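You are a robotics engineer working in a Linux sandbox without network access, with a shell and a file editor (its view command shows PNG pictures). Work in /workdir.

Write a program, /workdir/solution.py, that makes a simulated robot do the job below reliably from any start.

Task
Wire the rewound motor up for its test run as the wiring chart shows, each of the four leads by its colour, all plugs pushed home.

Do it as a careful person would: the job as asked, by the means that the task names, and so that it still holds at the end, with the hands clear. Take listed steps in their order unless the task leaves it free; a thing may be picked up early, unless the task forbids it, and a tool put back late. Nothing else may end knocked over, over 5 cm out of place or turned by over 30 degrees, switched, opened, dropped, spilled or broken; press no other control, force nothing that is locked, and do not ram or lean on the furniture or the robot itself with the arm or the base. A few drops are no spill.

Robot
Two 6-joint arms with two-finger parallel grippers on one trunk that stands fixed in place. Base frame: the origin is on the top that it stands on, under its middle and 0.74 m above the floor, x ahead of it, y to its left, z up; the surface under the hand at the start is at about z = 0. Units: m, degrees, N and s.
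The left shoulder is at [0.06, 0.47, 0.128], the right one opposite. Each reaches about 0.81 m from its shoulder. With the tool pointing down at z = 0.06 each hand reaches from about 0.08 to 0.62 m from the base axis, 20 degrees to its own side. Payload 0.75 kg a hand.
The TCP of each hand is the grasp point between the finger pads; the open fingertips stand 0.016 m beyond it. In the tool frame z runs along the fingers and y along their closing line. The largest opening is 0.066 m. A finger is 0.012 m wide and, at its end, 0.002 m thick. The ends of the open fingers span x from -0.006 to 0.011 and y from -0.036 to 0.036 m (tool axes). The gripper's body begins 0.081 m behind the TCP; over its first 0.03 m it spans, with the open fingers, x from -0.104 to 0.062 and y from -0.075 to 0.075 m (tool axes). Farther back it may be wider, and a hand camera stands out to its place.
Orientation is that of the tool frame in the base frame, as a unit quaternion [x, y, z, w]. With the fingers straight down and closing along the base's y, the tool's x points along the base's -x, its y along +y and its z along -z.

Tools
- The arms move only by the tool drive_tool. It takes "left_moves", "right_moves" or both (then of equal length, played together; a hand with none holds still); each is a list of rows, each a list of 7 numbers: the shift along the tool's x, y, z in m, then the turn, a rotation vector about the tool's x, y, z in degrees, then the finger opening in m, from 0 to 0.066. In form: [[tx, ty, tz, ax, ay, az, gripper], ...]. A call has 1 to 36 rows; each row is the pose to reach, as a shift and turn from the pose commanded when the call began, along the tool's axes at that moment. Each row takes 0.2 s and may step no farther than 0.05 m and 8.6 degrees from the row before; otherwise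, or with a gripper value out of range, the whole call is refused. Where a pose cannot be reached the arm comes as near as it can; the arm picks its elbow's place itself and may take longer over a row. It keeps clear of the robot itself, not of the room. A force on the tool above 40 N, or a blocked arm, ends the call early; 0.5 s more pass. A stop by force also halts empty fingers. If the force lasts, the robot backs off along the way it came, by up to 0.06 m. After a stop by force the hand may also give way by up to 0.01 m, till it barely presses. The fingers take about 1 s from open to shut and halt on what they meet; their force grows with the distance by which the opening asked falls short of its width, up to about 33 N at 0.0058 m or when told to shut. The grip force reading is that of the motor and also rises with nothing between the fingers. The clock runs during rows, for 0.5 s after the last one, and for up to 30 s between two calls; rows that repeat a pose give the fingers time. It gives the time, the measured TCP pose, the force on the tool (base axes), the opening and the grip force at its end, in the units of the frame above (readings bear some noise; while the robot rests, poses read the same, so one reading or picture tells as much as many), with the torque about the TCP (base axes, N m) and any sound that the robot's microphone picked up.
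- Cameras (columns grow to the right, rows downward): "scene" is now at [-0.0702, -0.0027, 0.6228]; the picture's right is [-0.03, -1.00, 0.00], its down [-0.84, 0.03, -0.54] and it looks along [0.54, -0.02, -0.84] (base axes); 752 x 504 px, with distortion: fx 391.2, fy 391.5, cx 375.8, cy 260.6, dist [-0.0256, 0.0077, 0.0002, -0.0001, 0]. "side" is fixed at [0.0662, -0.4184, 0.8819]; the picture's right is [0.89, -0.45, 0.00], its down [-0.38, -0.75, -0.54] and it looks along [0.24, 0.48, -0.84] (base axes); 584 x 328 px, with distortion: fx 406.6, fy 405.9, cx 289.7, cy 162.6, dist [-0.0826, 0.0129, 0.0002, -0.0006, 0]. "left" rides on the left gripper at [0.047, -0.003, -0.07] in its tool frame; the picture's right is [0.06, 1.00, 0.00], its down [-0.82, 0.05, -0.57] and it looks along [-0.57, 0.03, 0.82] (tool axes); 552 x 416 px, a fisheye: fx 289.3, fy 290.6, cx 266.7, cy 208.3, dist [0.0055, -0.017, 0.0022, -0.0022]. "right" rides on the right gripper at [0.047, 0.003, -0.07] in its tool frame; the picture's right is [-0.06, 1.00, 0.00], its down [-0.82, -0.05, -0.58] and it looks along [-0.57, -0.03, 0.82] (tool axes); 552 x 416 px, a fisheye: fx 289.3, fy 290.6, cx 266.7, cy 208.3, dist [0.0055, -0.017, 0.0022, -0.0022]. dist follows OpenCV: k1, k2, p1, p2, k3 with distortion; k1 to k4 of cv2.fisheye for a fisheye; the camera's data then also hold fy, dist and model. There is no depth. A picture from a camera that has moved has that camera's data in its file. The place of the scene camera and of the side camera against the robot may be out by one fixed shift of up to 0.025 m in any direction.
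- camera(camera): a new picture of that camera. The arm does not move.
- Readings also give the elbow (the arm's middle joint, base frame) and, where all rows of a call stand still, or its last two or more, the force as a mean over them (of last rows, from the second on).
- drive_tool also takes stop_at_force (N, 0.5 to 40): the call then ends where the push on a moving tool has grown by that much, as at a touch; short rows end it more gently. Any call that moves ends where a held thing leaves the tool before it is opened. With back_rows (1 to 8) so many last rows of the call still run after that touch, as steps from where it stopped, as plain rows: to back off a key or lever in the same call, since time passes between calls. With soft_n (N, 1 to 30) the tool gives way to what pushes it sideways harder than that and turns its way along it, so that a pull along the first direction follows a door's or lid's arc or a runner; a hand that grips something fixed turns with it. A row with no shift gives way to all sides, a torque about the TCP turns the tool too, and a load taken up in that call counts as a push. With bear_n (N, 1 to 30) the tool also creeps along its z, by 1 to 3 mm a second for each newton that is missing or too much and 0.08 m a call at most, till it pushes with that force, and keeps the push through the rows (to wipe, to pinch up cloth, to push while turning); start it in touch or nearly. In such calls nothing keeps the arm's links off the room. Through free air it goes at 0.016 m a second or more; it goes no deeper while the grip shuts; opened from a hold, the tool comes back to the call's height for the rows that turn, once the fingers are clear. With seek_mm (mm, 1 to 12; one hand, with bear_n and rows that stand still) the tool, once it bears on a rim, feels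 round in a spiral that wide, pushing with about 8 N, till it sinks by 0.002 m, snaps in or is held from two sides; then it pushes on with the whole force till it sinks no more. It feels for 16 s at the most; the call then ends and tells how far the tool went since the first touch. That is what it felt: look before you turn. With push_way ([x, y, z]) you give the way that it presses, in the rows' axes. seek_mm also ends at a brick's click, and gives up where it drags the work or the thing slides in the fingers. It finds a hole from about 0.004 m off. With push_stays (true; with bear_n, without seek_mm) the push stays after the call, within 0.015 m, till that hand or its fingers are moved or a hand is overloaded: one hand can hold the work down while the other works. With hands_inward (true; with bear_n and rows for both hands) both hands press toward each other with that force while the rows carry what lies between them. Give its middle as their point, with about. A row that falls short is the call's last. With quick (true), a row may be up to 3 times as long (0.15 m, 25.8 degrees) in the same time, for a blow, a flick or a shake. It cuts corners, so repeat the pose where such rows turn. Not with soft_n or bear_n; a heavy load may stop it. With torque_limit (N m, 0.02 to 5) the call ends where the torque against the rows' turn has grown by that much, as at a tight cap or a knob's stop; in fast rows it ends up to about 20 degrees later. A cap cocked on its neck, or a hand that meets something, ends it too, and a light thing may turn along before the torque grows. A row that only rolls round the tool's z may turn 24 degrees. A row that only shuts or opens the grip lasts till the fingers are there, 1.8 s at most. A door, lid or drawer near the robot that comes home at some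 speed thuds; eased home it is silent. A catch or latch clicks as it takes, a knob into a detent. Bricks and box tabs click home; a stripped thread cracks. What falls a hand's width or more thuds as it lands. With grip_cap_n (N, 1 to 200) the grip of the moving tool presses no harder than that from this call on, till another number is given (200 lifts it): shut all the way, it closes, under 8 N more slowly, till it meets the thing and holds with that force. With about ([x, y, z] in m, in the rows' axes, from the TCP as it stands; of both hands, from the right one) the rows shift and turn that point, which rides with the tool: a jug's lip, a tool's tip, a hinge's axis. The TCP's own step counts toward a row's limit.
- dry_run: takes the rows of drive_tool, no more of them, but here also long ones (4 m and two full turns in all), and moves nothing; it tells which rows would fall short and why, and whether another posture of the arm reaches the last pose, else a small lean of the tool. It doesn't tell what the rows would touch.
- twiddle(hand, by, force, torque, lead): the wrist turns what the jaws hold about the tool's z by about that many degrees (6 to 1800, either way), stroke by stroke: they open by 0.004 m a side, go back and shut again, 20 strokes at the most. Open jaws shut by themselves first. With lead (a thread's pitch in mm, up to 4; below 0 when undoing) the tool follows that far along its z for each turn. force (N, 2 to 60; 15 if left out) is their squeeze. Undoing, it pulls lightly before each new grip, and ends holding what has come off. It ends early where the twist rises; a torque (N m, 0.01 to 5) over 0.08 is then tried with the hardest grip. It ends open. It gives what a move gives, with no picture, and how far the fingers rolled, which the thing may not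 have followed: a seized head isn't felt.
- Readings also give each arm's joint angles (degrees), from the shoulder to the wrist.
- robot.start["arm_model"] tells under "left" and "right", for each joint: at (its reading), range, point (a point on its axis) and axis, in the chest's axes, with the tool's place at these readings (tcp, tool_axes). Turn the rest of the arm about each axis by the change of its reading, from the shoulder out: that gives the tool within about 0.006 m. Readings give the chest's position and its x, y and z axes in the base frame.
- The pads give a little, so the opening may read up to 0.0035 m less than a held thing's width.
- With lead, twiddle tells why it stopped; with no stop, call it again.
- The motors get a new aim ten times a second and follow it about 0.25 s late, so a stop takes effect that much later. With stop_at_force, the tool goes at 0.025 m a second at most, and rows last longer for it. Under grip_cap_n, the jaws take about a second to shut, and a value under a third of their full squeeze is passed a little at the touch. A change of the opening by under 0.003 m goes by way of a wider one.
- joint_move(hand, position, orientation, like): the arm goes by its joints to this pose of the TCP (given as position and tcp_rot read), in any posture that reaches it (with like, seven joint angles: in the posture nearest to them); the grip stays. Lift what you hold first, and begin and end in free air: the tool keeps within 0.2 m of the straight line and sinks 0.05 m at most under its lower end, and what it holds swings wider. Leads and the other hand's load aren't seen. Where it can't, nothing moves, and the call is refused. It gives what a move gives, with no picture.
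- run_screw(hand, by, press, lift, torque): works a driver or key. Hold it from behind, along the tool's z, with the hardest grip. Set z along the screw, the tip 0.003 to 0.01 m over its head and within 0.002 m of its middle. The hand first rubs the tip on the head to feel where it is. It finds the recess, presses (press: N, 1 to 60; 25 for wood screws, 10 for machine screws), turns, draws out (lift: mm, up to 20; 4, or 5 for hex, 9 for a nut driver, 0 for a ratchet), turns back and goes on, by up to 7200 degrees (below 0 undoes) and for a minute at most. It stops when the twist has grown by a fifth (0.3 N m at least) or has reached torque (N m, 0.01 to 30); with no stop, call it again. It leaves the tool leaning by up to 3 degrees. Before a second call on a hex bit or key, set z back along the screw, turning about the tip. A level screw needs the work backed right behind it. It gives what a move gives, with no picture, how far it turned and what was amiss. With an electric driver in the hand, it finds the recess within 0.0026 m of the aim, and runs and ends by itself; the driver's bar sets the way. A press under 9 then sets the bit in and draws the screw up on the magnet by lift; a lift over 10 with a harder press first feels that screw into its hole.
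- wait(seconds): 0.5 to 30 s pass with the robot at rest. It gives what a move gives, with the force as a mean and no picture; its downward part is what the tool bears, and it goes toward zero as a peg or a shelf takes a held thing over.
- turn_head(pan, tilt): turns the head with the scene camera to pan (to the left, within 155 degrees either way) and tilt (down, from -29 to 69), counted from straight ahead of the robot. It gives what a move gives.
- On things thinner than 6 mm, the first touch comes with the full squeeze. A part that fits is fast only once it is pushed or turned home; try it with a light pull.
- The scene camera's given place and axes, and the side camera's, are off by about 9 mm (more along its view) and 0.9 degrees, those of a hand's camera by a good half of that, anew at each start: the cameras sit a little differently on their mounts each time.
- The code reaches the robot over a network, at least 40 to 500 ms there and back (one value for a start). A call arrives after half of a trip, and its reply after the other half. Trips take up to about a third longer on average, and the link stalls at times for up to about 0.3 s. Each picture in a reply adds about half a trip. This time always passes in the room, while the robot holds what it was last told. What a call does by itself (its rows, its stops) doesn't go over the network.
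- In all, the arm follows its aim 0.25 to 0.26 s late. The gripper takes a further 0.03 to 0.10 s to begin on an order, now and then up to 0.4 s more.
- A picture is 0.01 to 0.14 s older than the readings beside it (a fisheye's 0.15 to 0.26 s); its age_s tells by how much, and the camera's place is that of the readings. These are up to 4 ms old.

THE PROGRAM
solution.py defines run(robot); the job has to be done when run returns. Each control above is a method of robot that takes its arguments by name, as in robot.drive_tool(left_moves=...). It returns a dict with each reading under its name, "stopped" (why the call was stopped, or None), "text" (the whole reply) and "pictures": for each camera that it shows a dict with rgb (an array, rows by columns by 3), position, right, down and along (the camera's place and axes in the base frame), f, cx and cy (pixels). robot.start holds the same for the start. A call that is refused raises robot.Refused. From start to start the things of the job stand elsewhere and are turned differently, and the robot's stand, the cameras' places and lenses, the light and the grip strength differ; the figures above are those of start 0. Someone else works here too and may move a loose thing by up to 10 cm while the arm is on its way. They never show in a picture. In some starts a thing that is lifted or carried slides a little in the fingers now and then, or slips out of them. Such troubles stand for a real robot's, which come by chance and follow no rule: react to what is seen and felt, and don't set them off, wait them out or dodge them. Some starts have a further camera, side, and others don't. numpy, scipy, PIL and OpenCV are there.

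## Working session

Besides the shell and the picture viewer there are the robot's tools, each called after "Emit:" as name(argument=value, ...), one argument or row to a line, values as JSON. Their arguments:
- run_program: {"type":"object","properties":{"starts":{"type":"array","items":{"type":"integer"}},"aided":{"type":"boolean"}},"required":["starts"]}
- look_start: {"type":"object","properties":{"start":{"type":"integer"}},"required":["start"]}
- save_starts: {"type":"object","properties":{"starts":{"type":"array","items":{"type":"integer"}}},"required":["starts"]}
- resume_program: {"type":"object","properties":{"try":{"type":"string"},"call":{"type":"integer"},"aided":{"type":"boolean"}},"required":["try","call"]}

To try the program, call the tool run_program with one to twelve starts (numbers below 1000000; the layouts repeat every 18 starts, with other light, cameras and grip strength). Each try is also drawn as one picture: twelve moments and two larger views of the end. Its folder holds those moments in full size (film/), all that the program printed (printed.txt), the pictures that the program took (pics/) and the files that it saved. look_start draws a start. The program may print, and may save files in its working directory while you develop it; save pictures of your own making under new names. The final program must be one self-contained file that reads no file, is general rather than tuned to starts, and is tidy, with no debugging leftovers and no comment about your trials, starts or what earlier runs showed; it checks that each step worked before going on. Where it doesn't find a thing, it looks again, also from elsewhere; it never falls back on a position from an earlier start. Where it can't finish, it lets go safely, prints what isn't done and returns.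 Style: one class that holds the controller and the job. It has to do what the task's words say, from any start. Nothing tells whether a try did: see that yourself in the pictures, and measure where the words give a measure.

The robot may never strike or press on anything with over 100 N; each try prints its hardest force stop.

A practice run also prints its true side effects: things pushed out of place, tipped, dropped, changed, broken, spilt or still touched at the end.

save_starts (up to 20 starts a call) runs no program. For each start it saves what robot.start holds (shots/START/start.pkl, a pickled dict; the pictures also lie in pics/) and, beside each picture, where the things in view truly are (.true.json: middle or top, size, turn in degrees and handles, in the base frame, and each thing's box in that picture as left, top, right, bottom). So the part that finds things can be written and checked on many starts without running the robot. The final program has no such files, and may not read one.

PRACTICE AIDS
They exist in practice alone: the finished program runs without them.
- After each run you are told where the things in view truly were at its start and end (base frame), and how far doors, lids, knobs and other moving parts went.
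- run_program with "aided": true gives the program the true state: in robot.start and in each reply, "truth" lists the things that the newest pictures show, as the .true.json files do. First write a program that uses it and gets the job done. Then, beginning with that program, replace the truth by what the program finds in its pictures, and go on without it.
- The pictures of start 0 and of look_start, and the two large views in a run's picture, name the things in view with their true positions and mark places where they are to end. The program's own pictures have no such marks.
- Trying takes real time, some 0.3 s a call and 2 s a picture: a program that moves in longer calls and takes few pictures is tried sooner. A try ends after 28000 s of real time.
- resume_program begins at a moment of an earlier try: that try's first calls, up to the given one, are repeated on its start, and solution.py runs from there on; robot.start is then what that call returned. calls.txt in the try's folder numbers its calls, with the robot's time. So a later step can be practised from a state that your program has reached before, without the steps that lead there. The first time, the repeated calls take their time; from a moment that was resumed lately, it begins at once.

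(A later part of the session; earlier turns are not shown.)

```bash
cd /workdir && ls -la . src dev runs && cat src/a_head.py
```

```text
.:
total 72
drwxr-xr-x  9 agent agent  4096 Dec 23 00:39 .
drwxr-xr-x 22 root  root   4096 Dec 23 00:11 ..
drwxr-xr-x  3 agent agent  4096 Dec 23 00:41 dev
drwxr-xr-x  2 agent agent  4096 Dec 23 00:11 pics
drwxr-xr-x 10 agent agent  4096 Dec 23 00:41 runs
drwxr-xr-x 20 agent agent  4096 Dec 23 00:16 shots
-rw-r--r--  1 agent agent 34141 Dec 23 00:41 solution.py
drwxr-xr-x  2 agent agent  4096 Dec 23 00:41 src
drwxr-xr-x  3 agent agent  4096 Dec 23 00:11 start0
drwxr-xr-x  2 agent agent  4096 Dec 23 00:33 v

dev:
total 84
drwxr-xr-x 3 agent agent 4096 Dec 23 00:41 .
drwxr-xr-x 9 agent agent 4096 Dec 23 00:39 ..
drwxr-xr-x 2 agent agent 4096 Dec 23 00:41 __pycache__
-rw-r--r-- 1 agent agent 3045 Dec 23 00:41 exp1.py
-rw-r--r-- 1 agent agent 2043 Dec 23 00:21 kin.py
-rw-r--r-- 1 agent agent  971 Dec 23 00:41 logrobot.py
-rw-r--r-- 1 agent agent  780 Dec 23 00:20 mont.py
-rw-r--r-- 1 agent agent 1601 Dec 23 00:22 rig.py
-rw-r--r-- 1 agent agent  938 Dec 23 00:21 t1.py
-rw-r--r-- 1 agent agent 4174 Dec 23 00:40 t10.py
-rw-r--r-- 1 agent agent 1071 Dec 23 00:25 t2.py
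-rw-r--r-- 1 agent agent 1350 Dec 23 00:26 t3.py
-rw-r--r-- 1 agent agent 3279 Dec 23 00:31 t4.py
-rw-r--r-- 1 agent agent 2408 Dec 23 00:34 t5.py
-rw-r--r-- 1 agent agent 1736 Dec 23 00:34 t6.py
-rw-r--r-- 1 agent agent 2139 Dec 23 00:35 t7.py
-rw-r--r-- 1 agent agent  644 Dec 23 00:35 t8.py
-rw-r--r-- 1 agent agent 1805 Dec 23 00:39 t9.py
-rw-r--r-- 1 agent agent 6237 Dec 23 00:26 vis.py

runs:
total 40
drwxr-xr-x 10 agent agent 4096 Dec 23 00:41 .
drwxr-xr-x  9 agent agent 4096 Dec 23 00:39 ..
drwxr-xr-x  3 agent agent 4096 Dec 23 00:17 002_start16
drwxr-xr-x  4 agent agent 4096 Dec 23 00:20 003_start0
drwxr-xr-x  4 agent agent 4096 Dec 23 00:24 004_start12
drwxr-xr-x  4 agent agent 4096 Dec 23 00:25 004_start16
drwxr-xr-x  4 agent agent 4096 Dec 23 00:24 004_start5
drwxr-xr-x  4 agent agent 4096 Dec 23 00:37 005_start3
drwxr-xr-x  4 agent agent 4096 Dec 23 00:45 006_start17
drwxr-xr-x  4 agent agent 4096 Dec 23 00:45 006_start5

src:
total 44
drwxr-xr-x 2 agent agent  4096 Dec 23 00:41 .
drwxr-xr-x 9 agent agent  4096 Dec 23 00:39 ..
-rw-r--r-- 1 agent agent 18113 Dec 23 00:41 a_head.py
-rw-r--r-- 1 agent agent     0 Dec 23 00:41 b_plugs.py
-rw-r--r-- 1 agent agent  6188 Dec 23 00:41 c_locate.py
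-rw-r--r-- 1 agent agent  6795 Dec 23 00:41 d_motion.py
"""Wires the rewound motor up for its test run.

Each lead joins the two sockets of its own colour, as the wiring chart shows. A plug is picked
off the bench with the hand leaning over its cable, stood upright by leaning the hand the other
way, steered to its socket by the hand's camera and pushed home. The arms are read inexactly,
so every picture of the boxes also refines a model of where the hands truly are.
"""
from types import SimpleNamespace as Record

import cv2
import numpy as np
from scipy.optimize import least_squares
from scipy.spatial.transform import Rotation

# The chart: each lead's colour, with the box and the name of its two sockets.
CHART = {
    "red": {"supply": "LIVE", "motor": "RUN"},
    "black": {"supply": "NEUTRAL", "motor": "COMMON"},
    "yellow": {"capacitor": "CAP A", "motor": "AUX"},
    "blue": {"capacitor": "CAP B", "motor": "START"},
}
# The boxes, measured from the middle of their row of sockets: x to the back, y along the row.
BOXES = {
    "supply": Record(sockets={"black": -0.021, "red": 0.021}, back=0.106, half=0.043),
    "motor": Record(sockets={"blue": -0.054, "yellow": -0.018, "red": 0.018, "black": 0.054},
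                    back=0.029, half=0.073),
    "capacitor": Record(sockets={"blue": -0.021, "yellow": 0.021}, back=0.075, half=0.043),
}
BOX_FRONT = -0.034
BOX_TOP = 0.040
RING = 0.0108           # outer radius of the white ring round a socket
BARREL = 0.006          # radius of a plug's barrel
HALF_BARREL = 0.014     # half of its length; a plug's place is the middle of its barrel
PIN = 0.014             # length of the pin
FINGER_END = 0.016      # the fingertips' z in the tool frame ...
FINGER_EDGES = (-0.002, 0.0084)     # ... and the x of their two corners
OPEN = 0.066
TEXEL = 0.0005          # pixel size of the flattened pictures of a box's top
UP = np.array([0.0, 0.0, 1.0])
JOINTS = [0, 1, 3, 4, 5, 6]         # the joints that move, among the seven that are read

# Spread of an arm's unknown errors: its joints' zeros, the seat of its base, the seat of its
# hand, and a rest that changes with the posture.
REST = np.r_[[0.0004] * 3, np.radians([0.06] * 3)]
ARM_ERRORS = np.r_[np.radians([1.5, 0.4, 0.4, 2.5, 2.5, 2.5]), [0.0007] * 3, np.radians([0.1] * 3),
                   [0.0007] * 3, np.radians([0.4] * 3), REST]


# ---------------------------------------------------------------------------------- geometry

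def unit(v):
    return v / (np.linalg.norm(v, axis=-1, keepdims=True) + 1e-12)


def skew(v):
    return np.array([[0, -v[2], v[1]], [v[2], 0, -v[0]], [-v[1], v[0], 0]])


def turn(vector):
    """Rotation matrix of a rotation vector."""
    angle = np.sqrt(np.dot(vector, vector)) + 1e-15
    k = skew(vector) / angle
    return np.eye(3) + np.sin(angle) * k + (1 - np.cos(angle)) * k @ k


def turn_vector(rotation):
    return Rotation.from_matrix(rotation).as_rotvec()


def frame(rotation, place):
    pose = np.eye(4)
    pose[:3, :3], pose[:3, 3] = rotation, place
    return pose


def inverse(pose):
    return frame(pose[:3, :3].T, -pose[:3, :3].T @ pose[:3, 3])


def carry(pose, points):
    """Points of a frame, expressed in the frame that holds its pose."""
    return np.asarray(points) @ pose[:3, :3].T + pose[:3, 3]


def shifted(pose, shift):
    return frame(pose[:3, :3], pose[:3, 3] + shift)


def nudged(pose, twist):
    """The pose shifted by twist[:3] and turned about its own origin by twist[3:]."""
    return frame(turn(twist[3:]) @ pose[:3, :3], pose[:3, 3] + twist[:3])


def twist_to(goal, pose):
    return np.r_[goal[:3, 3] - pose[:3, 3], turn_vector(goal[:3, :3] @ pose[:3, :3].T)]


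def heading(degrees):
    return turn(UP * np.radians(degrees))[:, 0]


def bearing(direction):
    return np.degrees(np.arctan2(direction[1], direction[0]))


def attitude(yaw, lean):
    """Tool axes with the fingers swung from straight down by lean toward the heading yaw."""
    return turn(UP * np.radians(yaw)) @ turn([0, -np.radians(lean), 0]) @ np.diag([-1.0, 1, -1])


def grid(xs, ys, z):
    x, y = np.meshgrid(xs, ys, indexing="ij")
    return np.stack([x, y, np.full_like(x, z)], -1)


# -------------------------------------------------------------------------------- kinematics

def make_arm(start, name, index):
    model = start["arm_model"][name]
    chest = np.array(start["chest position"])
    axes = Rotation.from_matrix(np.array(model["tool_axes"]).T).as_matrix()
    home = frame(axes, model["tcp"] + chest)
    size = len(ARM_ERRORS)
    return Record(
        name=name, side=1 if name == "left" else -1, errors=slice(index * size, (index + 1) * size),
        zero=np.radians(model["at"])[JOINTS], limits=np.radians(model["range"])[JOINTS],
        points=np.array(model["point"])[JOINTS] + chest, axes=unit(np.array(model["axis"])[JOINTS]),
        home=home, ordered=home, grip=OPEN, q=None, seen_at=None,
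        mount=inverse(home) @ make_view(start["pictures"][name]).pose,
        droop=np.zeros(6), slack=np.radians([0.17, 0.9, 0.42, 0.15, 0.28, 0.1]))


def chain(arm, q):
    """The tool's pose as read at joint angles q, its Jacobian, and the joints' places."""
    moved = np.eye(4)
    points, axes = np.zeros((6, 3)), np.zeros((6, 3))
    for j, (point, axis) in enumerate(zip(arm.points, arm.axes)):
        points[j], axes[j] = carry(moved, point), moved[:3, :3] @ axis
        rotation = turn(axis * (q[j] - arm.zero[j]))
        moved = moved @ frame(rotation, point - rotation @ point)
    pose = moved @ arm.home
    return pose, np.c_[np.cross(axes, pose[:3, 3] - points), axes].T, points


def read_joints(arm, reply):
    """Joint angles, refined by the pose reading, which is rounded more finely."""
    q = np.radians(reply[arm.name + "_joint angles"])[JOINTS]
    read = frame(Rotation.from_quat(reply[arm.name + "_tcp_rot"]).as_matrix(),
                 reply[arm.name + "_position"])
    pose, jacobian, _ = chain(arm, q)
    weight = np.repeat([6.0, 0.9], 3)
    rows = jacobian * weight[:, None]
    return q + np.linalg.solve(rows.T @ rows + np.eye(6), rows.T @ (weight * twist_to(read, pose)))


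def true_tool(arm, q, errors):
    """The tool's true pose and how it changes with each error; the first six are the joints."""
    pose, jacobian, points = chain(arm, q + errors[:6])
    effect = np.c_[jacobian, np.eye(6), np.zeros((6, 6)), np.eye(6)]
    effect[:3, 9:12] = skew(points[0] - pose[:3, 3])
    effect[:3, 12:15] = effect[3:, 15:18] = pose[:3, :3]
    return nudged(pose, effect[:, 6:] @ errors[6:]), effect


# ---------------------------------------------------------------------------------- pictures

def make_view(picture):
    axes = np.array([picture["right"], picture["down"], picture["along"]]).T
    return Record(rgb=np.asarray(picture["rgb"], np.float32), dist=np.array(picture["dist"]),
                  focal=np.array([picture["f"], picture["fy"]]),
                  centre=np.array([picture["cx"], picture["cy"]]),
                  pose=frame(Rotation.from_matrix(axes).as_matrix(), picture["position"]))


def fisheye_gain(view, angle):
    return np.polyval([*view.dist[::-1], 1], np.minimum(angle, 1.4) ** 2)


def project(view, points, pose=None):
    local = carry(inverse(view.pose if pose is None else pose), points)
    radius = np.hypot(local[..., 0], local[..., 1]) + 1e-12
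    angle = np.arctan2(radius, local[..., 2])
    scale = angle * fisheye_gain(view, angle) / radius
    return local[..., :2] * scale[..., None] * view.focal + view.centre


def pixel_rates(view, points):
    """How the pixels of points change as the points shift, in pixels a metre."""
    pixels = project(view, points)
    return np.stack([project(view, points + d) - pixels for d in np.eye(3) * 1e-5], -1) / 1e-5


def in_picture(view, pixels, margin=3):
    size = np.array(view.rgb.shape[1::-1])
    inside = np.all((pixels > margin) & (pixels < size - 1 - margin), -1)
    return inside & (np.linalg.norm((pixels - view.centre) / view.focal, axis=-1) < 1.0)


def sample(image, pixels):
    pixels = pixels.astype(np.float32)
    return cv2.remap(image, pixels[..., 0], pixels[..., 1], cv2.INTER_LINEAR,
                     borderMode=cv2.BORDER_REPLICATE)


def slopes(image, blur=0.7):
    """Brightness gradients along the rows and along the columns."""
    smooth = cv2.GaussianBlur(image, (0, 0), blur)
    return cv2.Sobel(smooth, -1, 0, 1) / 8, cv2.Sobel(smooth, -1, 1, 0) / 8


def peaks(score, least, apart):
    """Indices of the local maxima of a score map, best first."""
    tops = np.argwhere((score > least) & (score == cv2.dilate(score, np.ones((apart, apart)))))
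    return sorted(map(tuple, tops), key=lambda at: -score[at])


def vertex(before, at, after):
    """Offset of a peak from the middle of three samples."""
    return np.clip((before - after) / (2 * (before - 2 * at + after) - 1e-9), -1, 1)


def summit(score):
    """Place of a score map's maximum, to a part of a cell and from the map's middle; its value."""
    inner = score[1:-1, 1:-1]
    i, j = np.add(np.unravel_index(inner.argmax(), inner.shape), 1)
    place = [i + vertex(*score[i - 1:i + 2, j]), j + vertex(*score[i, j - 1:j + 2])]
    return place - (np.array(score.shape) - 1) / 2, score[i, j]


# ----------------------------------------------------------------------- the hand's own fingers

def finger_outline(side, opening):
    """Points along a fingertip's outline in the tool frame, and the outline's direction there."""
    far, near = (np.array([x, opening / 2 + 0.0003, FINGER_END]) for x in FINGER_EDGES)
    lines = [(far, [-0.004, 0, -0.022]), (far, near - far), (near, [0.004, 0.01, -0.022])]
    along = np.linspace(0.08, 0.92, 16)[:, None]
    points = np.vstack([origin + along * way for origin, way in lines])
    ways = np.repeat([way for _, way in lines], len(along), 0)
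    return points * [1, side, 1], ways * [1, side, 1]


def fit_mount(views, nominal):
    """The camera's pose in the tool frame, from where the open fingertips show in its pictures."""
    edges = 0
    for view in views:
        down, right = slopes(view.rgb)
        doubled = np.dstack([(right ** 2 - down ** 2).mean(-1), (2 * right * down).mean(-1)])
        size = np.sqrt(np.linalg.norm(doubled, axis=-1))
        edges += doubled / ((size + 1e-3) * (cv2.dilate(size, np.ones((5, 5))) + 3))[..., None]
    view = views[0]
    tips = np.array([finger_outline(side, OPEN)[0][24] for side in (1, -1)])
    spread = np.r_[[0.004] * 3, np.radians([0.4] * 3)]
    error = np.zeros(6)
    for reach in (45, 3, 2):
        mount = nudged(nominal, error * spread)
        found = project(view, tips, mount)
        steps = np.arange(-reach, reach + 1.0)
        shifts = grid(steps, steps, 0)[..., :2].reshape(-1, 1, 2)
        for tip, side in zip(found, (1, -1)):
            points, ways = finger_outline(side, OPEN)
            pixels = project(view, points, mount)
            x, y = unit(project(view, points + 0.01 * ways, mount) - pixels).T
            agree = sample(edges, pixels + shifts) * np.c_[y * y - x * x, -2 * x * y]
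            tip += summit(agree.sum((1, 2)).reshape(len(steps), -1))[0]
        error = least_squares(lambda e: np.r_[
            (project(view, tips, nudged(nominal, e * spread)) - found).ravel() / 0.2, e], error).x
    return nudged(nominal, error * spread)


def finger_mask(view, mount, opening):
    """1 where the hand's own fingers hide the picture."""
    mask = np.zeros(view.rgb.shape[:2], np.uint8)
    sections = [(-0.003, 0.009, 0.001, FINGER_END), (-0.010, 0.016, 0.020, -0.020),
                (-0.011, 0.018, 0.058, -0.026), (-0.018, 0.022, 0.060, -0.075)]
    for side in (1, -1):
        corners = np.array([[[x, side * (opening / 2 + y), z] for x in (x0, x1) for y in (0, thick)]
                            for x0, x1, thick, z in sections])
        for pair in zip(corners, corners[1:]):
            ends = np.vstack(pair)
            pixels = project(view, (ends[:, None] + ends[None]).reshape(-1, 3) / 2, mount)
            cv2.fillConvexPoly(mask, cv2.convexHull(pixels.round().astype(np.int32)), 1)
    return cv2.dilate(mask, np.ones((3, 3))).astype(np.float32)


def visible(view, pixels):
    """Which pixels lie in the picture and beside the fingers."""
    hidden = sample(view.fingers, pixels.reshape(-1, *pixels.shape[-2:]))
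    return in_picture(view, pixels) & (hidden.reshape(pixels.shape[:-1]) < 0.5)


# ------------------------------------------------------------------------- boxes and sockets

def find_rings(view):
    """The white-edged sockets in a picture: place, pixel and colour of each."""
    plane = grid(np.arange(0.08, 0.55, 0.001), np.arange(-0.42, 0.42, 0.001), BOX_TOP)
    grey = view.rgb.mean(-1)
    along_x, along_y = slopes(sample(grey, project(view, plane)))
    size = np.hypot(along_x, along_y) + 2
    i, j = np.mgrid[-18:19, -18:19] * 0.001
    distance = np.hypot(i, j) + 1e-9
    radii = RING * 1.07 ** np.arange(-3, 4)
    scores = []
    for radius in radii:
        band = np.exp(-0.5 * ((distance - radius - 0.0004) / 0.0006) ** 2)
        band /= -band.sum() * distance
        scores.append(cv2.filter2D(along_x / size, -1, band * i)
                      + cv2.filter2D(along_y / size, -1, band * j))
    scores = np.array(scores)
    best = scores.max(0)
    spokes = np.array([[heading(a) for a in range(0, 360, 10)]])
    rings = []
    for i, j in peaks(best[2:-2, 2:-2], 0.6, 15):
        place = plane[i + 2, j + 2] + np.r_[summit(best[i:i + 5, j:j + 5])[0] * 0.001, 0]
        radius = radii[scores[:, i + 2, j + 2].argmax()]
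        disc = np.median(sample(view.rgb, project(view, place + spokes * 0.58 * radius))[0], 0)
        r, g, b = disc / (disc.sum() + 20)
        votes = {"red": r - g - 0.05, "yellow": min(r, g) - b - 0.01, "blue": b - r - 0.07,
                 "black": 0.03}
        place, share = centre_ring(view, place, radius)
        if share > 0.8:
            rings.append(Record(place=place, pixel=project(view, place),
                                colour=max(votes, key=votes.get)))
    return rings


def centre_ring(view, place, radius):
    """The exact middle of a ring near place, and the share of its rim that shows."""
    angles = np.arange(48) * np.pi / 24
    spokes = np.c_[np.cos(angles), np.sin(angles), 0 * angles]
    offsets = np.arange(-0.0024, 0.0025, 0.0002)
    pixels = project(view, place + spokes[:, None] * (radius + offsets)[:, None])
    profile = cv2.GaussianBlur(sample(view.rgb, pixels).mean(-1), (9, 1), 2,
                               borderType=cv2.BORDER_REPLICATE)
    fall = -np.gradient(profile, axis=1)
    fall = np.maximum(fall - 0.6 * fall.max(1, keepdims=True), 1e-9)
    rim = fall @ offsets / fall.sum(1)
    shapes = np.c_[spokes[:, :2], np.ones(48), np.cos(2 * angles), np.sin(2 * angles)]
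    fit, misfit = robust_solve(shapes, rim / 0.0002, np.full(5, 100.0), np.zeros(5))
    return place + np.r_[fit[:2] * 0.0002, 0], np.mean(abs(misfit) < 2)


def robust_solve(rows, values, spread, expected):
    """Linear fit that discounts outliers; values have unit noise, the unknowns a normal prior."""
    weight = np.ones(len(values))
    for tolerance in (8, 4, 2, 1.5, 1.5, 1.5):
        heavy = rows.T * weight
        fit = np.linalg.solve(heavy @ rows + np.diag(spread ** -2),
                              heavy @ values + expected / spread ** 2)
        misfit = values - rows @ fit
        weight = 1 / (1 + (misfit / tolerance) ** 2)
    return fit, misfit


def group_rings(rings, box):
    """The rings that are this box's sockets, in its order, or None."""
    colours, offsets = list(box.sockets), np.array(list(box.sockets.values()))
    span = offsets[-1] - offsets[0]
    for first in (r for r in rings if r.colour == colours[0]):
        for last in (r for r in rings if r.colour == colours[-1]):
            row = (last.place - first.place) / span
            if not (0.75 < np.linalg.norm(row) < 1.3 and row[1] > 0.5):
                continue
            middle = (first.place + last.place) / 2
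            near = [r for r in rings if np.linalg.norm(r.place - middle) < span / 2 + 0.055]
            near.sort(key=lambda r: r.place @ row)
            if [r.colour for r in near] == colours:
                return near
    return None


def lid_grid(box, margin=0):
    """Points on the lettered part of a box's top, in the box's frame, with a margin in texels."""
    half = round(box.half / TEXEL) - 4 + margin
    back = round(min(box.back - 0.002, 0.036) / TEXEL) + margin
    return grid(np.arange(-60 - margin, back + 1) * TEXEL, np.arange(-half, half + 1) * TEXEL, 0)


def match_lid(view, box, pose, lid, reach):
    """Finds patches of a box's lettering in a picture: their places on the box and pixels."""
    margin = round(reach / TEXEL)
    local = lid_grid(box, margin)
    pixels = project(view, carry(pose, local))
    shown, flat = visible(view, pixels), sample(view.rgb, pixels)
    places, found = [], []
    for y in box.sockets.values():
        rates = (pixel_rates(view, carry(pose, [0, y, 0])) @ pose[:3, :2]) * TEXEL
        cells = grid(np.arange(-8.0, 9), np.arange(-8.0, 9), 0)[..., :2]
        blur = np.exp(-0.5 * ((cells @ rates.T / 0.8) ** 2).sum(-1))
        soft = cv2.filter2D(lid, -1, blur / blur.sum())
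        for x, aside, deep, wide in ((0, 0, 24, 24), (0, -0.009, 24, 12), (0, 0.009, 24, 12),
                                     (-0.018, -0.008, 16, 16), (-0.018, 0.008, 16, 16)):
            i, j = np.round(([x, y + aside] - local[margin, margin, :2]) / TEXEL).astype(int)
            patch = soft[i - deep:i + deep + 1, j - wide:j + wide + 1]
            area = np.s_[i - deep:i + deep + 2 * margin + 1, j - wide:j + wide + 2 * margin + 1]
            if shown[area][margin:-margin, margin:-margin].mean() < 0.85:
                continue
            shift, score = summit(cv2.matchTemplate(flat[area], patch, cv2.TM_CCOEFF_NORMED))
            if score > 0.72 and abs(shift).max() < margin - 0.8:
                places.append([x, y + aside, 0])
                found.append(project(view, carry(pose, places[-1] + np.r_[shift * TEXEL, 0])))
    return places, found
```

```bash
cd /workdir && cat src/c_locate.py src/d_motion.py
```

```text
class Wiring:
    """The controller of both arms and the job."""

    def __init__(self, robot):
        self.robot = robot
        self.arms = [make_arm(robot.start, name, i) for i, name in enumerate(("left", "right"))]
        self.take(robot.start)
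        # One filter holds both arms' errors and each box's x, y and yaw.
        spread = np.r_[ARM_ERRORS, ARM_ERRORS, np.tile([0.1, 0.1, 0.5], len(BOXES))]
        self.state, self.covariance = np.zeros(len(spread)), np.diag(spread ** 2)
        self.slots = {}
        self.lids = {}
        self.plugged = set()

    # ------------------------------------------------------------------- where things truly are

    def take(self, reply):
        self.reply = reply
        for arm in self.arms:
            arm.q = read_joints(arm, reply)

    def opening(self, arm):
        return self.reply[arm.name + "_grip_width"]

    def tool(self, arm, q=None):
        return true_tool(arm, arm.q if q is None else q, self.state[arm.errors])[0]

    def box_pose(self, name):
        x, y, yaw = self.state[self.slots[name]]
        return frame(turn(UP * yaw), [x, y, BOX_TOP])

    def socket(self, name, colour):
        return carry(self.box_pose(name), [0, BOXES[name].sockets[colour], 0])

    def snap(self, arm):
        view = make_view(self.robot.camera(camera=arm.name)["pictures"][arm.name])
        view.q, view.opening = arm.q, self.opening(arm)
        return view

    def adopt(self, arm, view):
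        """Gives a picture its expected pose; the arm's rest error fades with the way it came."""
        if arm.seen_at is not None:
            keep = np.exp(-0.1 - np.linalg.norm(view.q - arm.seen_at) / 0.6)
            rest = np.arange(arm.errors.stop - 6, arm.errors.stop)
            self.state[rest] *= keep
            self.covariance[rest] *= keep
            self.covariance[:, rest] *= keep
            self.covariance[rest, rest] += (1 - keep ** 2) * REST ** 2
        arm.seen_at = view.q
        view.pose = self.tool(arm, view.q) @ arm.mount
        view.fingers = finger_mask(view, arm.mount, view.opening)
        view.marks = []

    def correct(self, arm, view, marks, prior, noise=0.2):
        """Updates the filter from its prior by marks: (box, place on the box, pixel)."""
        state, covariance = prior
        weight = np.ones(len(marks))
        for tolerance in (8, 3, 1.5, 1, 1):
            tool, effect = true_tool(arm, view.q, self.state[arm.errors])
            view.pose = tool @ arm.mount
            poses = {name: self.box_pose(name) for name in self.slots}
            points = np.array([carry(poses[name], place) for name, place, _ in marks])
            misfit = np.array([pixel for _, _, pixel in marks]) - project(view, points)
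            rows = np.zeros((len(marks), 2, len(state)))
            for row, rate, point, mark in zip(rows, pixel_rates(view, points), points, marks):
                row[:, arm.errors] = rate @ (skew(point - tool[:3, 3]) @ effect[3:] - effect[:3])
                swing = skew(UP) @ (point - poses[mark[0]][:3, 3])
                row[:, self.slots[mark[0]]] = np.c_[rate[:, :2], rate @ swing]
            rows = rows.reshape(-1, len(state))
            scatter = rows @ covariance @ rows.T + np.diag(np.repeat(noise ** 2 / weight, 2))
            gain = np.linalg.solve(scatter, rows @ covariance).T
            new = state + gain @ (misfit.ravel() + rows @ (self.state - state))
            left = np.linalg.norm(misfit - (rows @ (new - self.state)).reshape(-1, 2), axis=1)
            weight = 1 / (1 + (left / tolerance) ** 2) ** 2
            self.state = new
        self.covariance = covariance - gain @ scatter @ gain.T
        view.pose = self.tool(arm, view.q) @ arm.mount
        view.marks = [mark for mark, miss in zip(marks, left) if miss < 1.2]

    def locate_by_rings(self, arm, view):
        """Finds whole boxes in a picture, wherever they stand, and corrects the filter."""
        self.adopt(arm, view)
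        rings = find_rings(view)
        marks = []
        for index, (name, box) in enumerate(BOXES.items()):
            group = group_rings(rings, box)
            if group is None:
                continue
            middle = np.mean([ring.place for ring in group], 0)
            if name not in self.slots:
                first = 2 * len(ARM_ERRORS) + 3 * index
                self.slots[name] = slice(first, first + 3)
                yaw = np.radians(bearing(group[-1].place - group[0].place) - 90)
                self.state[self.slots[name]] = [*middle[:2], yaw]
            if np.linalg.norm(middle - self.box_pose(name)[:3, 3]) < 0.08:
                marks += [(name, [0, y, 0], r.pixel) for y, r in zip(box.sockets.values(), group)]
        if marks:
            self.correct(arm, view, marks, (self.state, self.covariance))

    def locate(self, arm, view):
        """Corrects the filter by the lettering of the boxes that a picture shows."""
        self.adopt(arm, view)
        prior = self.state, self.covariance
        for reach in (0.014, 0.004, 0.0025):
            marks = []
            for name, lid in self.lids.items():
                pose = self.box_pose(name)
                sight = view.pose[:3, 3] - pose[:3, 3]
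                if sight[2] / (sight @ sight) > 1.3:
                    found = match_lid(view, BOXES[name], pose, lid, reach)
                    marks += [(name, *pair) for pair in zip(*found)]
            if len(marks) < 3:
                break
            self.correct(arm, view, marks, prior)
        if len(view.marks) < 4:
            self.state, self.covariance = prior
            view.pose, view.marks = self.tool(arm, view.q) @ arm.mount, []

    def look(self, arm):
        view = self.snap(arm)
        self.locate(arm, view)
        return view

    def learn_lid(self, name, view):
        """Keeps a flattened picture of a box's top if this view shows all of it."""
        pixels = project(view, carry(self.box_pose(name), lid_grid(BOXES[name])))
        rings = sum(mark[0] == name for mark in view.marks)
        if rings == len(BOXES[name].sockets) and visible(view, pixels)[4:90].mean() > 0.99:
            self.lids[name] = sample(view.rgb, pixels)

    # ----------------------------------------------------------------------------------- motion

    def solve(self, arm, goal, q=None):
        """Joint angles near q that truly put the tool at goal, or None."""
        q = (arm.q if q is None else q).copy()
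        for _ in range(40):
            pose, effect = true_tool(arm, q, self.state[arm.errors])
            miss, jacobian = twist_to(goal, pose), effect[:, :6]
            if abs(miss).max() < 2e-5:
                margin = np.minimum(q - arm.limits[:, 0], arm.limits[:, 1] - q)
                return q if margin.min() > 0.04 else None
            step = np.linalg.solve(jacobian.T @ jacobian + 1e-5 * np.eye(6), jacobian.T @ miss)
            q += step * min(1, 0.35 / abs(step).max())
        return None

    def glide(self, arm, goals, pace):
        """Rows of joint angles through the goals, with the tool going by about pace a row."""
        rows, q = [], arm.q
        for goal in goals:
            poses = [chain(arm, part)[0] for part in np.linspace(q, goal, 5)]
            steps = np.array([twist_to(b, a) for a, b in zip(poses, poses[1:])]).reshape(4, 2, 3)
            far, swing = 4 * np.linalg.norm(steps, axis=2).max(0)
            count = int(max(far / pace, swing / 0.11, abs(goal - q).max() / 0.13)) + 1
            rows += list(np.linspace(q, goal, count + 1)[1:])
            q = goal
        return rows

    def drive(self, *moves, free=True):
        """Plays (arm, rows of joint angles), leading each joint by what its friction takes."""
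        length = max(len(rows) for _, rows in moves)
        plans = []
        for arm, rows in moves:
            orders, way = [], np.zeros(6)
            for before, q in zip([arm.q] + rows, rows):
                way = np.clip(way + (q - before) / 0.0012, -1, 1)
                orders.append(q + arm.droop + arm.slack * way)
            plans.append((arm, orders + orders[-1:] * (length - len(rows)), way, arm.q))
        if not self.play(*[plan[:2] for plan in plans]):
            return False
        for arm, orders, way, start in plans:
            if free:
                surprise = orders[-1] - arm.q - arm.droop - arm.slack * way
                arm.droop += 0.5 * surprise * abs(way)
                arm.slack = np.clip(arm.slack + 0.15 * surprise * way, 0.001, 0.025)
        return True

    def play(self, *moves, **options):
        """Sends (arm, rows of joint orders) as they are; False if the robot stopped short."""
        for first in range(0, len(moves[0][1]), 24):
            for arm, orders in moves:
                poses = [chain(arm, q)[0] for q in orders[first:first + 24]]
                steps = [inverse(arm.ordered) @ pose for pose in poses]
                options[arm.name + "_moves"] = [
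                    np.r_[step[:3, 3], np.degrees(turn_vector(step[:3, :3])), arm.grip].tolist()
                    for step in steps]
                arm.ordered, arm.order = poses[-1], orders[first:first + 24][-1]
            self.take(self.robot.drive_tool(**options))
            if self.reply["stopped"]:
                for arm, _ in moves:
                    arm.ordered, arm.order = chain(arm, arm.q)[0], arm.q
                return False
        return True

    def move(self, arm, goal, pace=0.035):
        return self.drive((arm, self.glide(arm, [self.solve(arm, goal)], pace)))

    def settle(self, arm, goal, point, tolerance, tries=6):
        """Corrects the hand till a point of the tool frame is where goal puts it."""
        for _ in range(tries):
            pose, effect = true_tool(arm, arm.q, self.state[arm.errors])
            miss = np.r_[carry(goal, point) - carry(pose, point), twist_to(goal, pose)[3:]]
            weight = 1 / np.r_[tolerance, [0.025] * 3]
            if np.linalg.norm((miss * weight)[:3]) < 1 and abs(miss * weight)[3:].max() < 1.2:
                return True
            rows = effect[:, :6].copy()
            rows[:3] -= skew(pose[:3, :3] @ point) @ rows[3:]
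            rows *= weight[:, None]
            moving = list(range(6))
            while True:
                step = np.zeros(6)
                part = rows[:, moving]
                step[moving] = np.linalg.solve(part.T @ part + 100 * np.eye(len(moving)),
                                               part.T @ (miss * weight))
                share = abs(step[moving]) * np.linalg.norm(part, axis=0)
                if share.min() > 0.45 or len(moving) == 1:
                    break
                del moving[share.argmin()]
            self.drive((arm, [arm.q + step]))
        return False

    def set_grip(self, arm, opening):
        arm.grip = opening
        return self.play((arm, [arm.order]))

    # ----------------------------------------------------------------------------------- survey

    def lookout(self, arm, place, height, yaw=0, lean=-15):
        """The tool pose whose camera sees place just beyond the fingertips, from that height."""
        axes = attitude(yaw, lean)
        sight = axes @ arm.mount[:3, :3] @ [0, -0.33, 1]
        eye = place + sight * (height - place[2]) / sight[2]
        return frame(axes, eye - axes @ arm.mount[:3, 3])

    def move_both(self, goals):
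        self.drive(*[(arm, self.glide(arm, [self.solve(arm, goal)], 0.035))
                     for arm, goal in zip(self.arms, goals)])

    def survey(self):
        """Calibrates both hands' cameras and finds the three boxes."""
        views = {arm.name: [] for arm in self.arms}
        for x, y, z, yaw, lean in ((0.27, 0.16, 0.24, 0, -12), (0.27, 0.29, 0.2, -25, -15)):
            self.move_both([frame(attitude(arm.side * yaw, lean), [x, arm.side * y, z])
                            for arm in self.arms])
            for arm in self.arms:
                views[arm.name].append(self.snap(arm))
        for arm in self.arms:
            first = make_view(self.robot.start["pictures"][arm.name])
            arm.mount = fit_mount([first] + views[arm.name], arm.mount)
            for view in views[arm.name]:
                self.locate_by_rings(arm, view)
        own = list(zip(self.arms, ("supply", "capacitor")))
        for height, lean in ((0.16, 35), (0.17, -15)):
            self.move_both([self.lookout(arm, self.box_pose(name)[:3, 3], height, 0, lean)
                            for arm, name in own])
            for arm, name in own:
                view = self.snap(arm)
                self.locate_by_rings(arm, view)
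                if lean < 0:
                    self.learn_lid(name, view)
        self.move_both([self.lookout(self.arms[0], self.box_pose("motor")[:3, 3], 0.21),
                        frame(attitude(0, -10), [0.28, -0.3, 0.2])])
        view = self.snap(self.arms[0])
        self.locate_by_rings(self.arms[0], view)
        self.learn_lid("motor", view)
```

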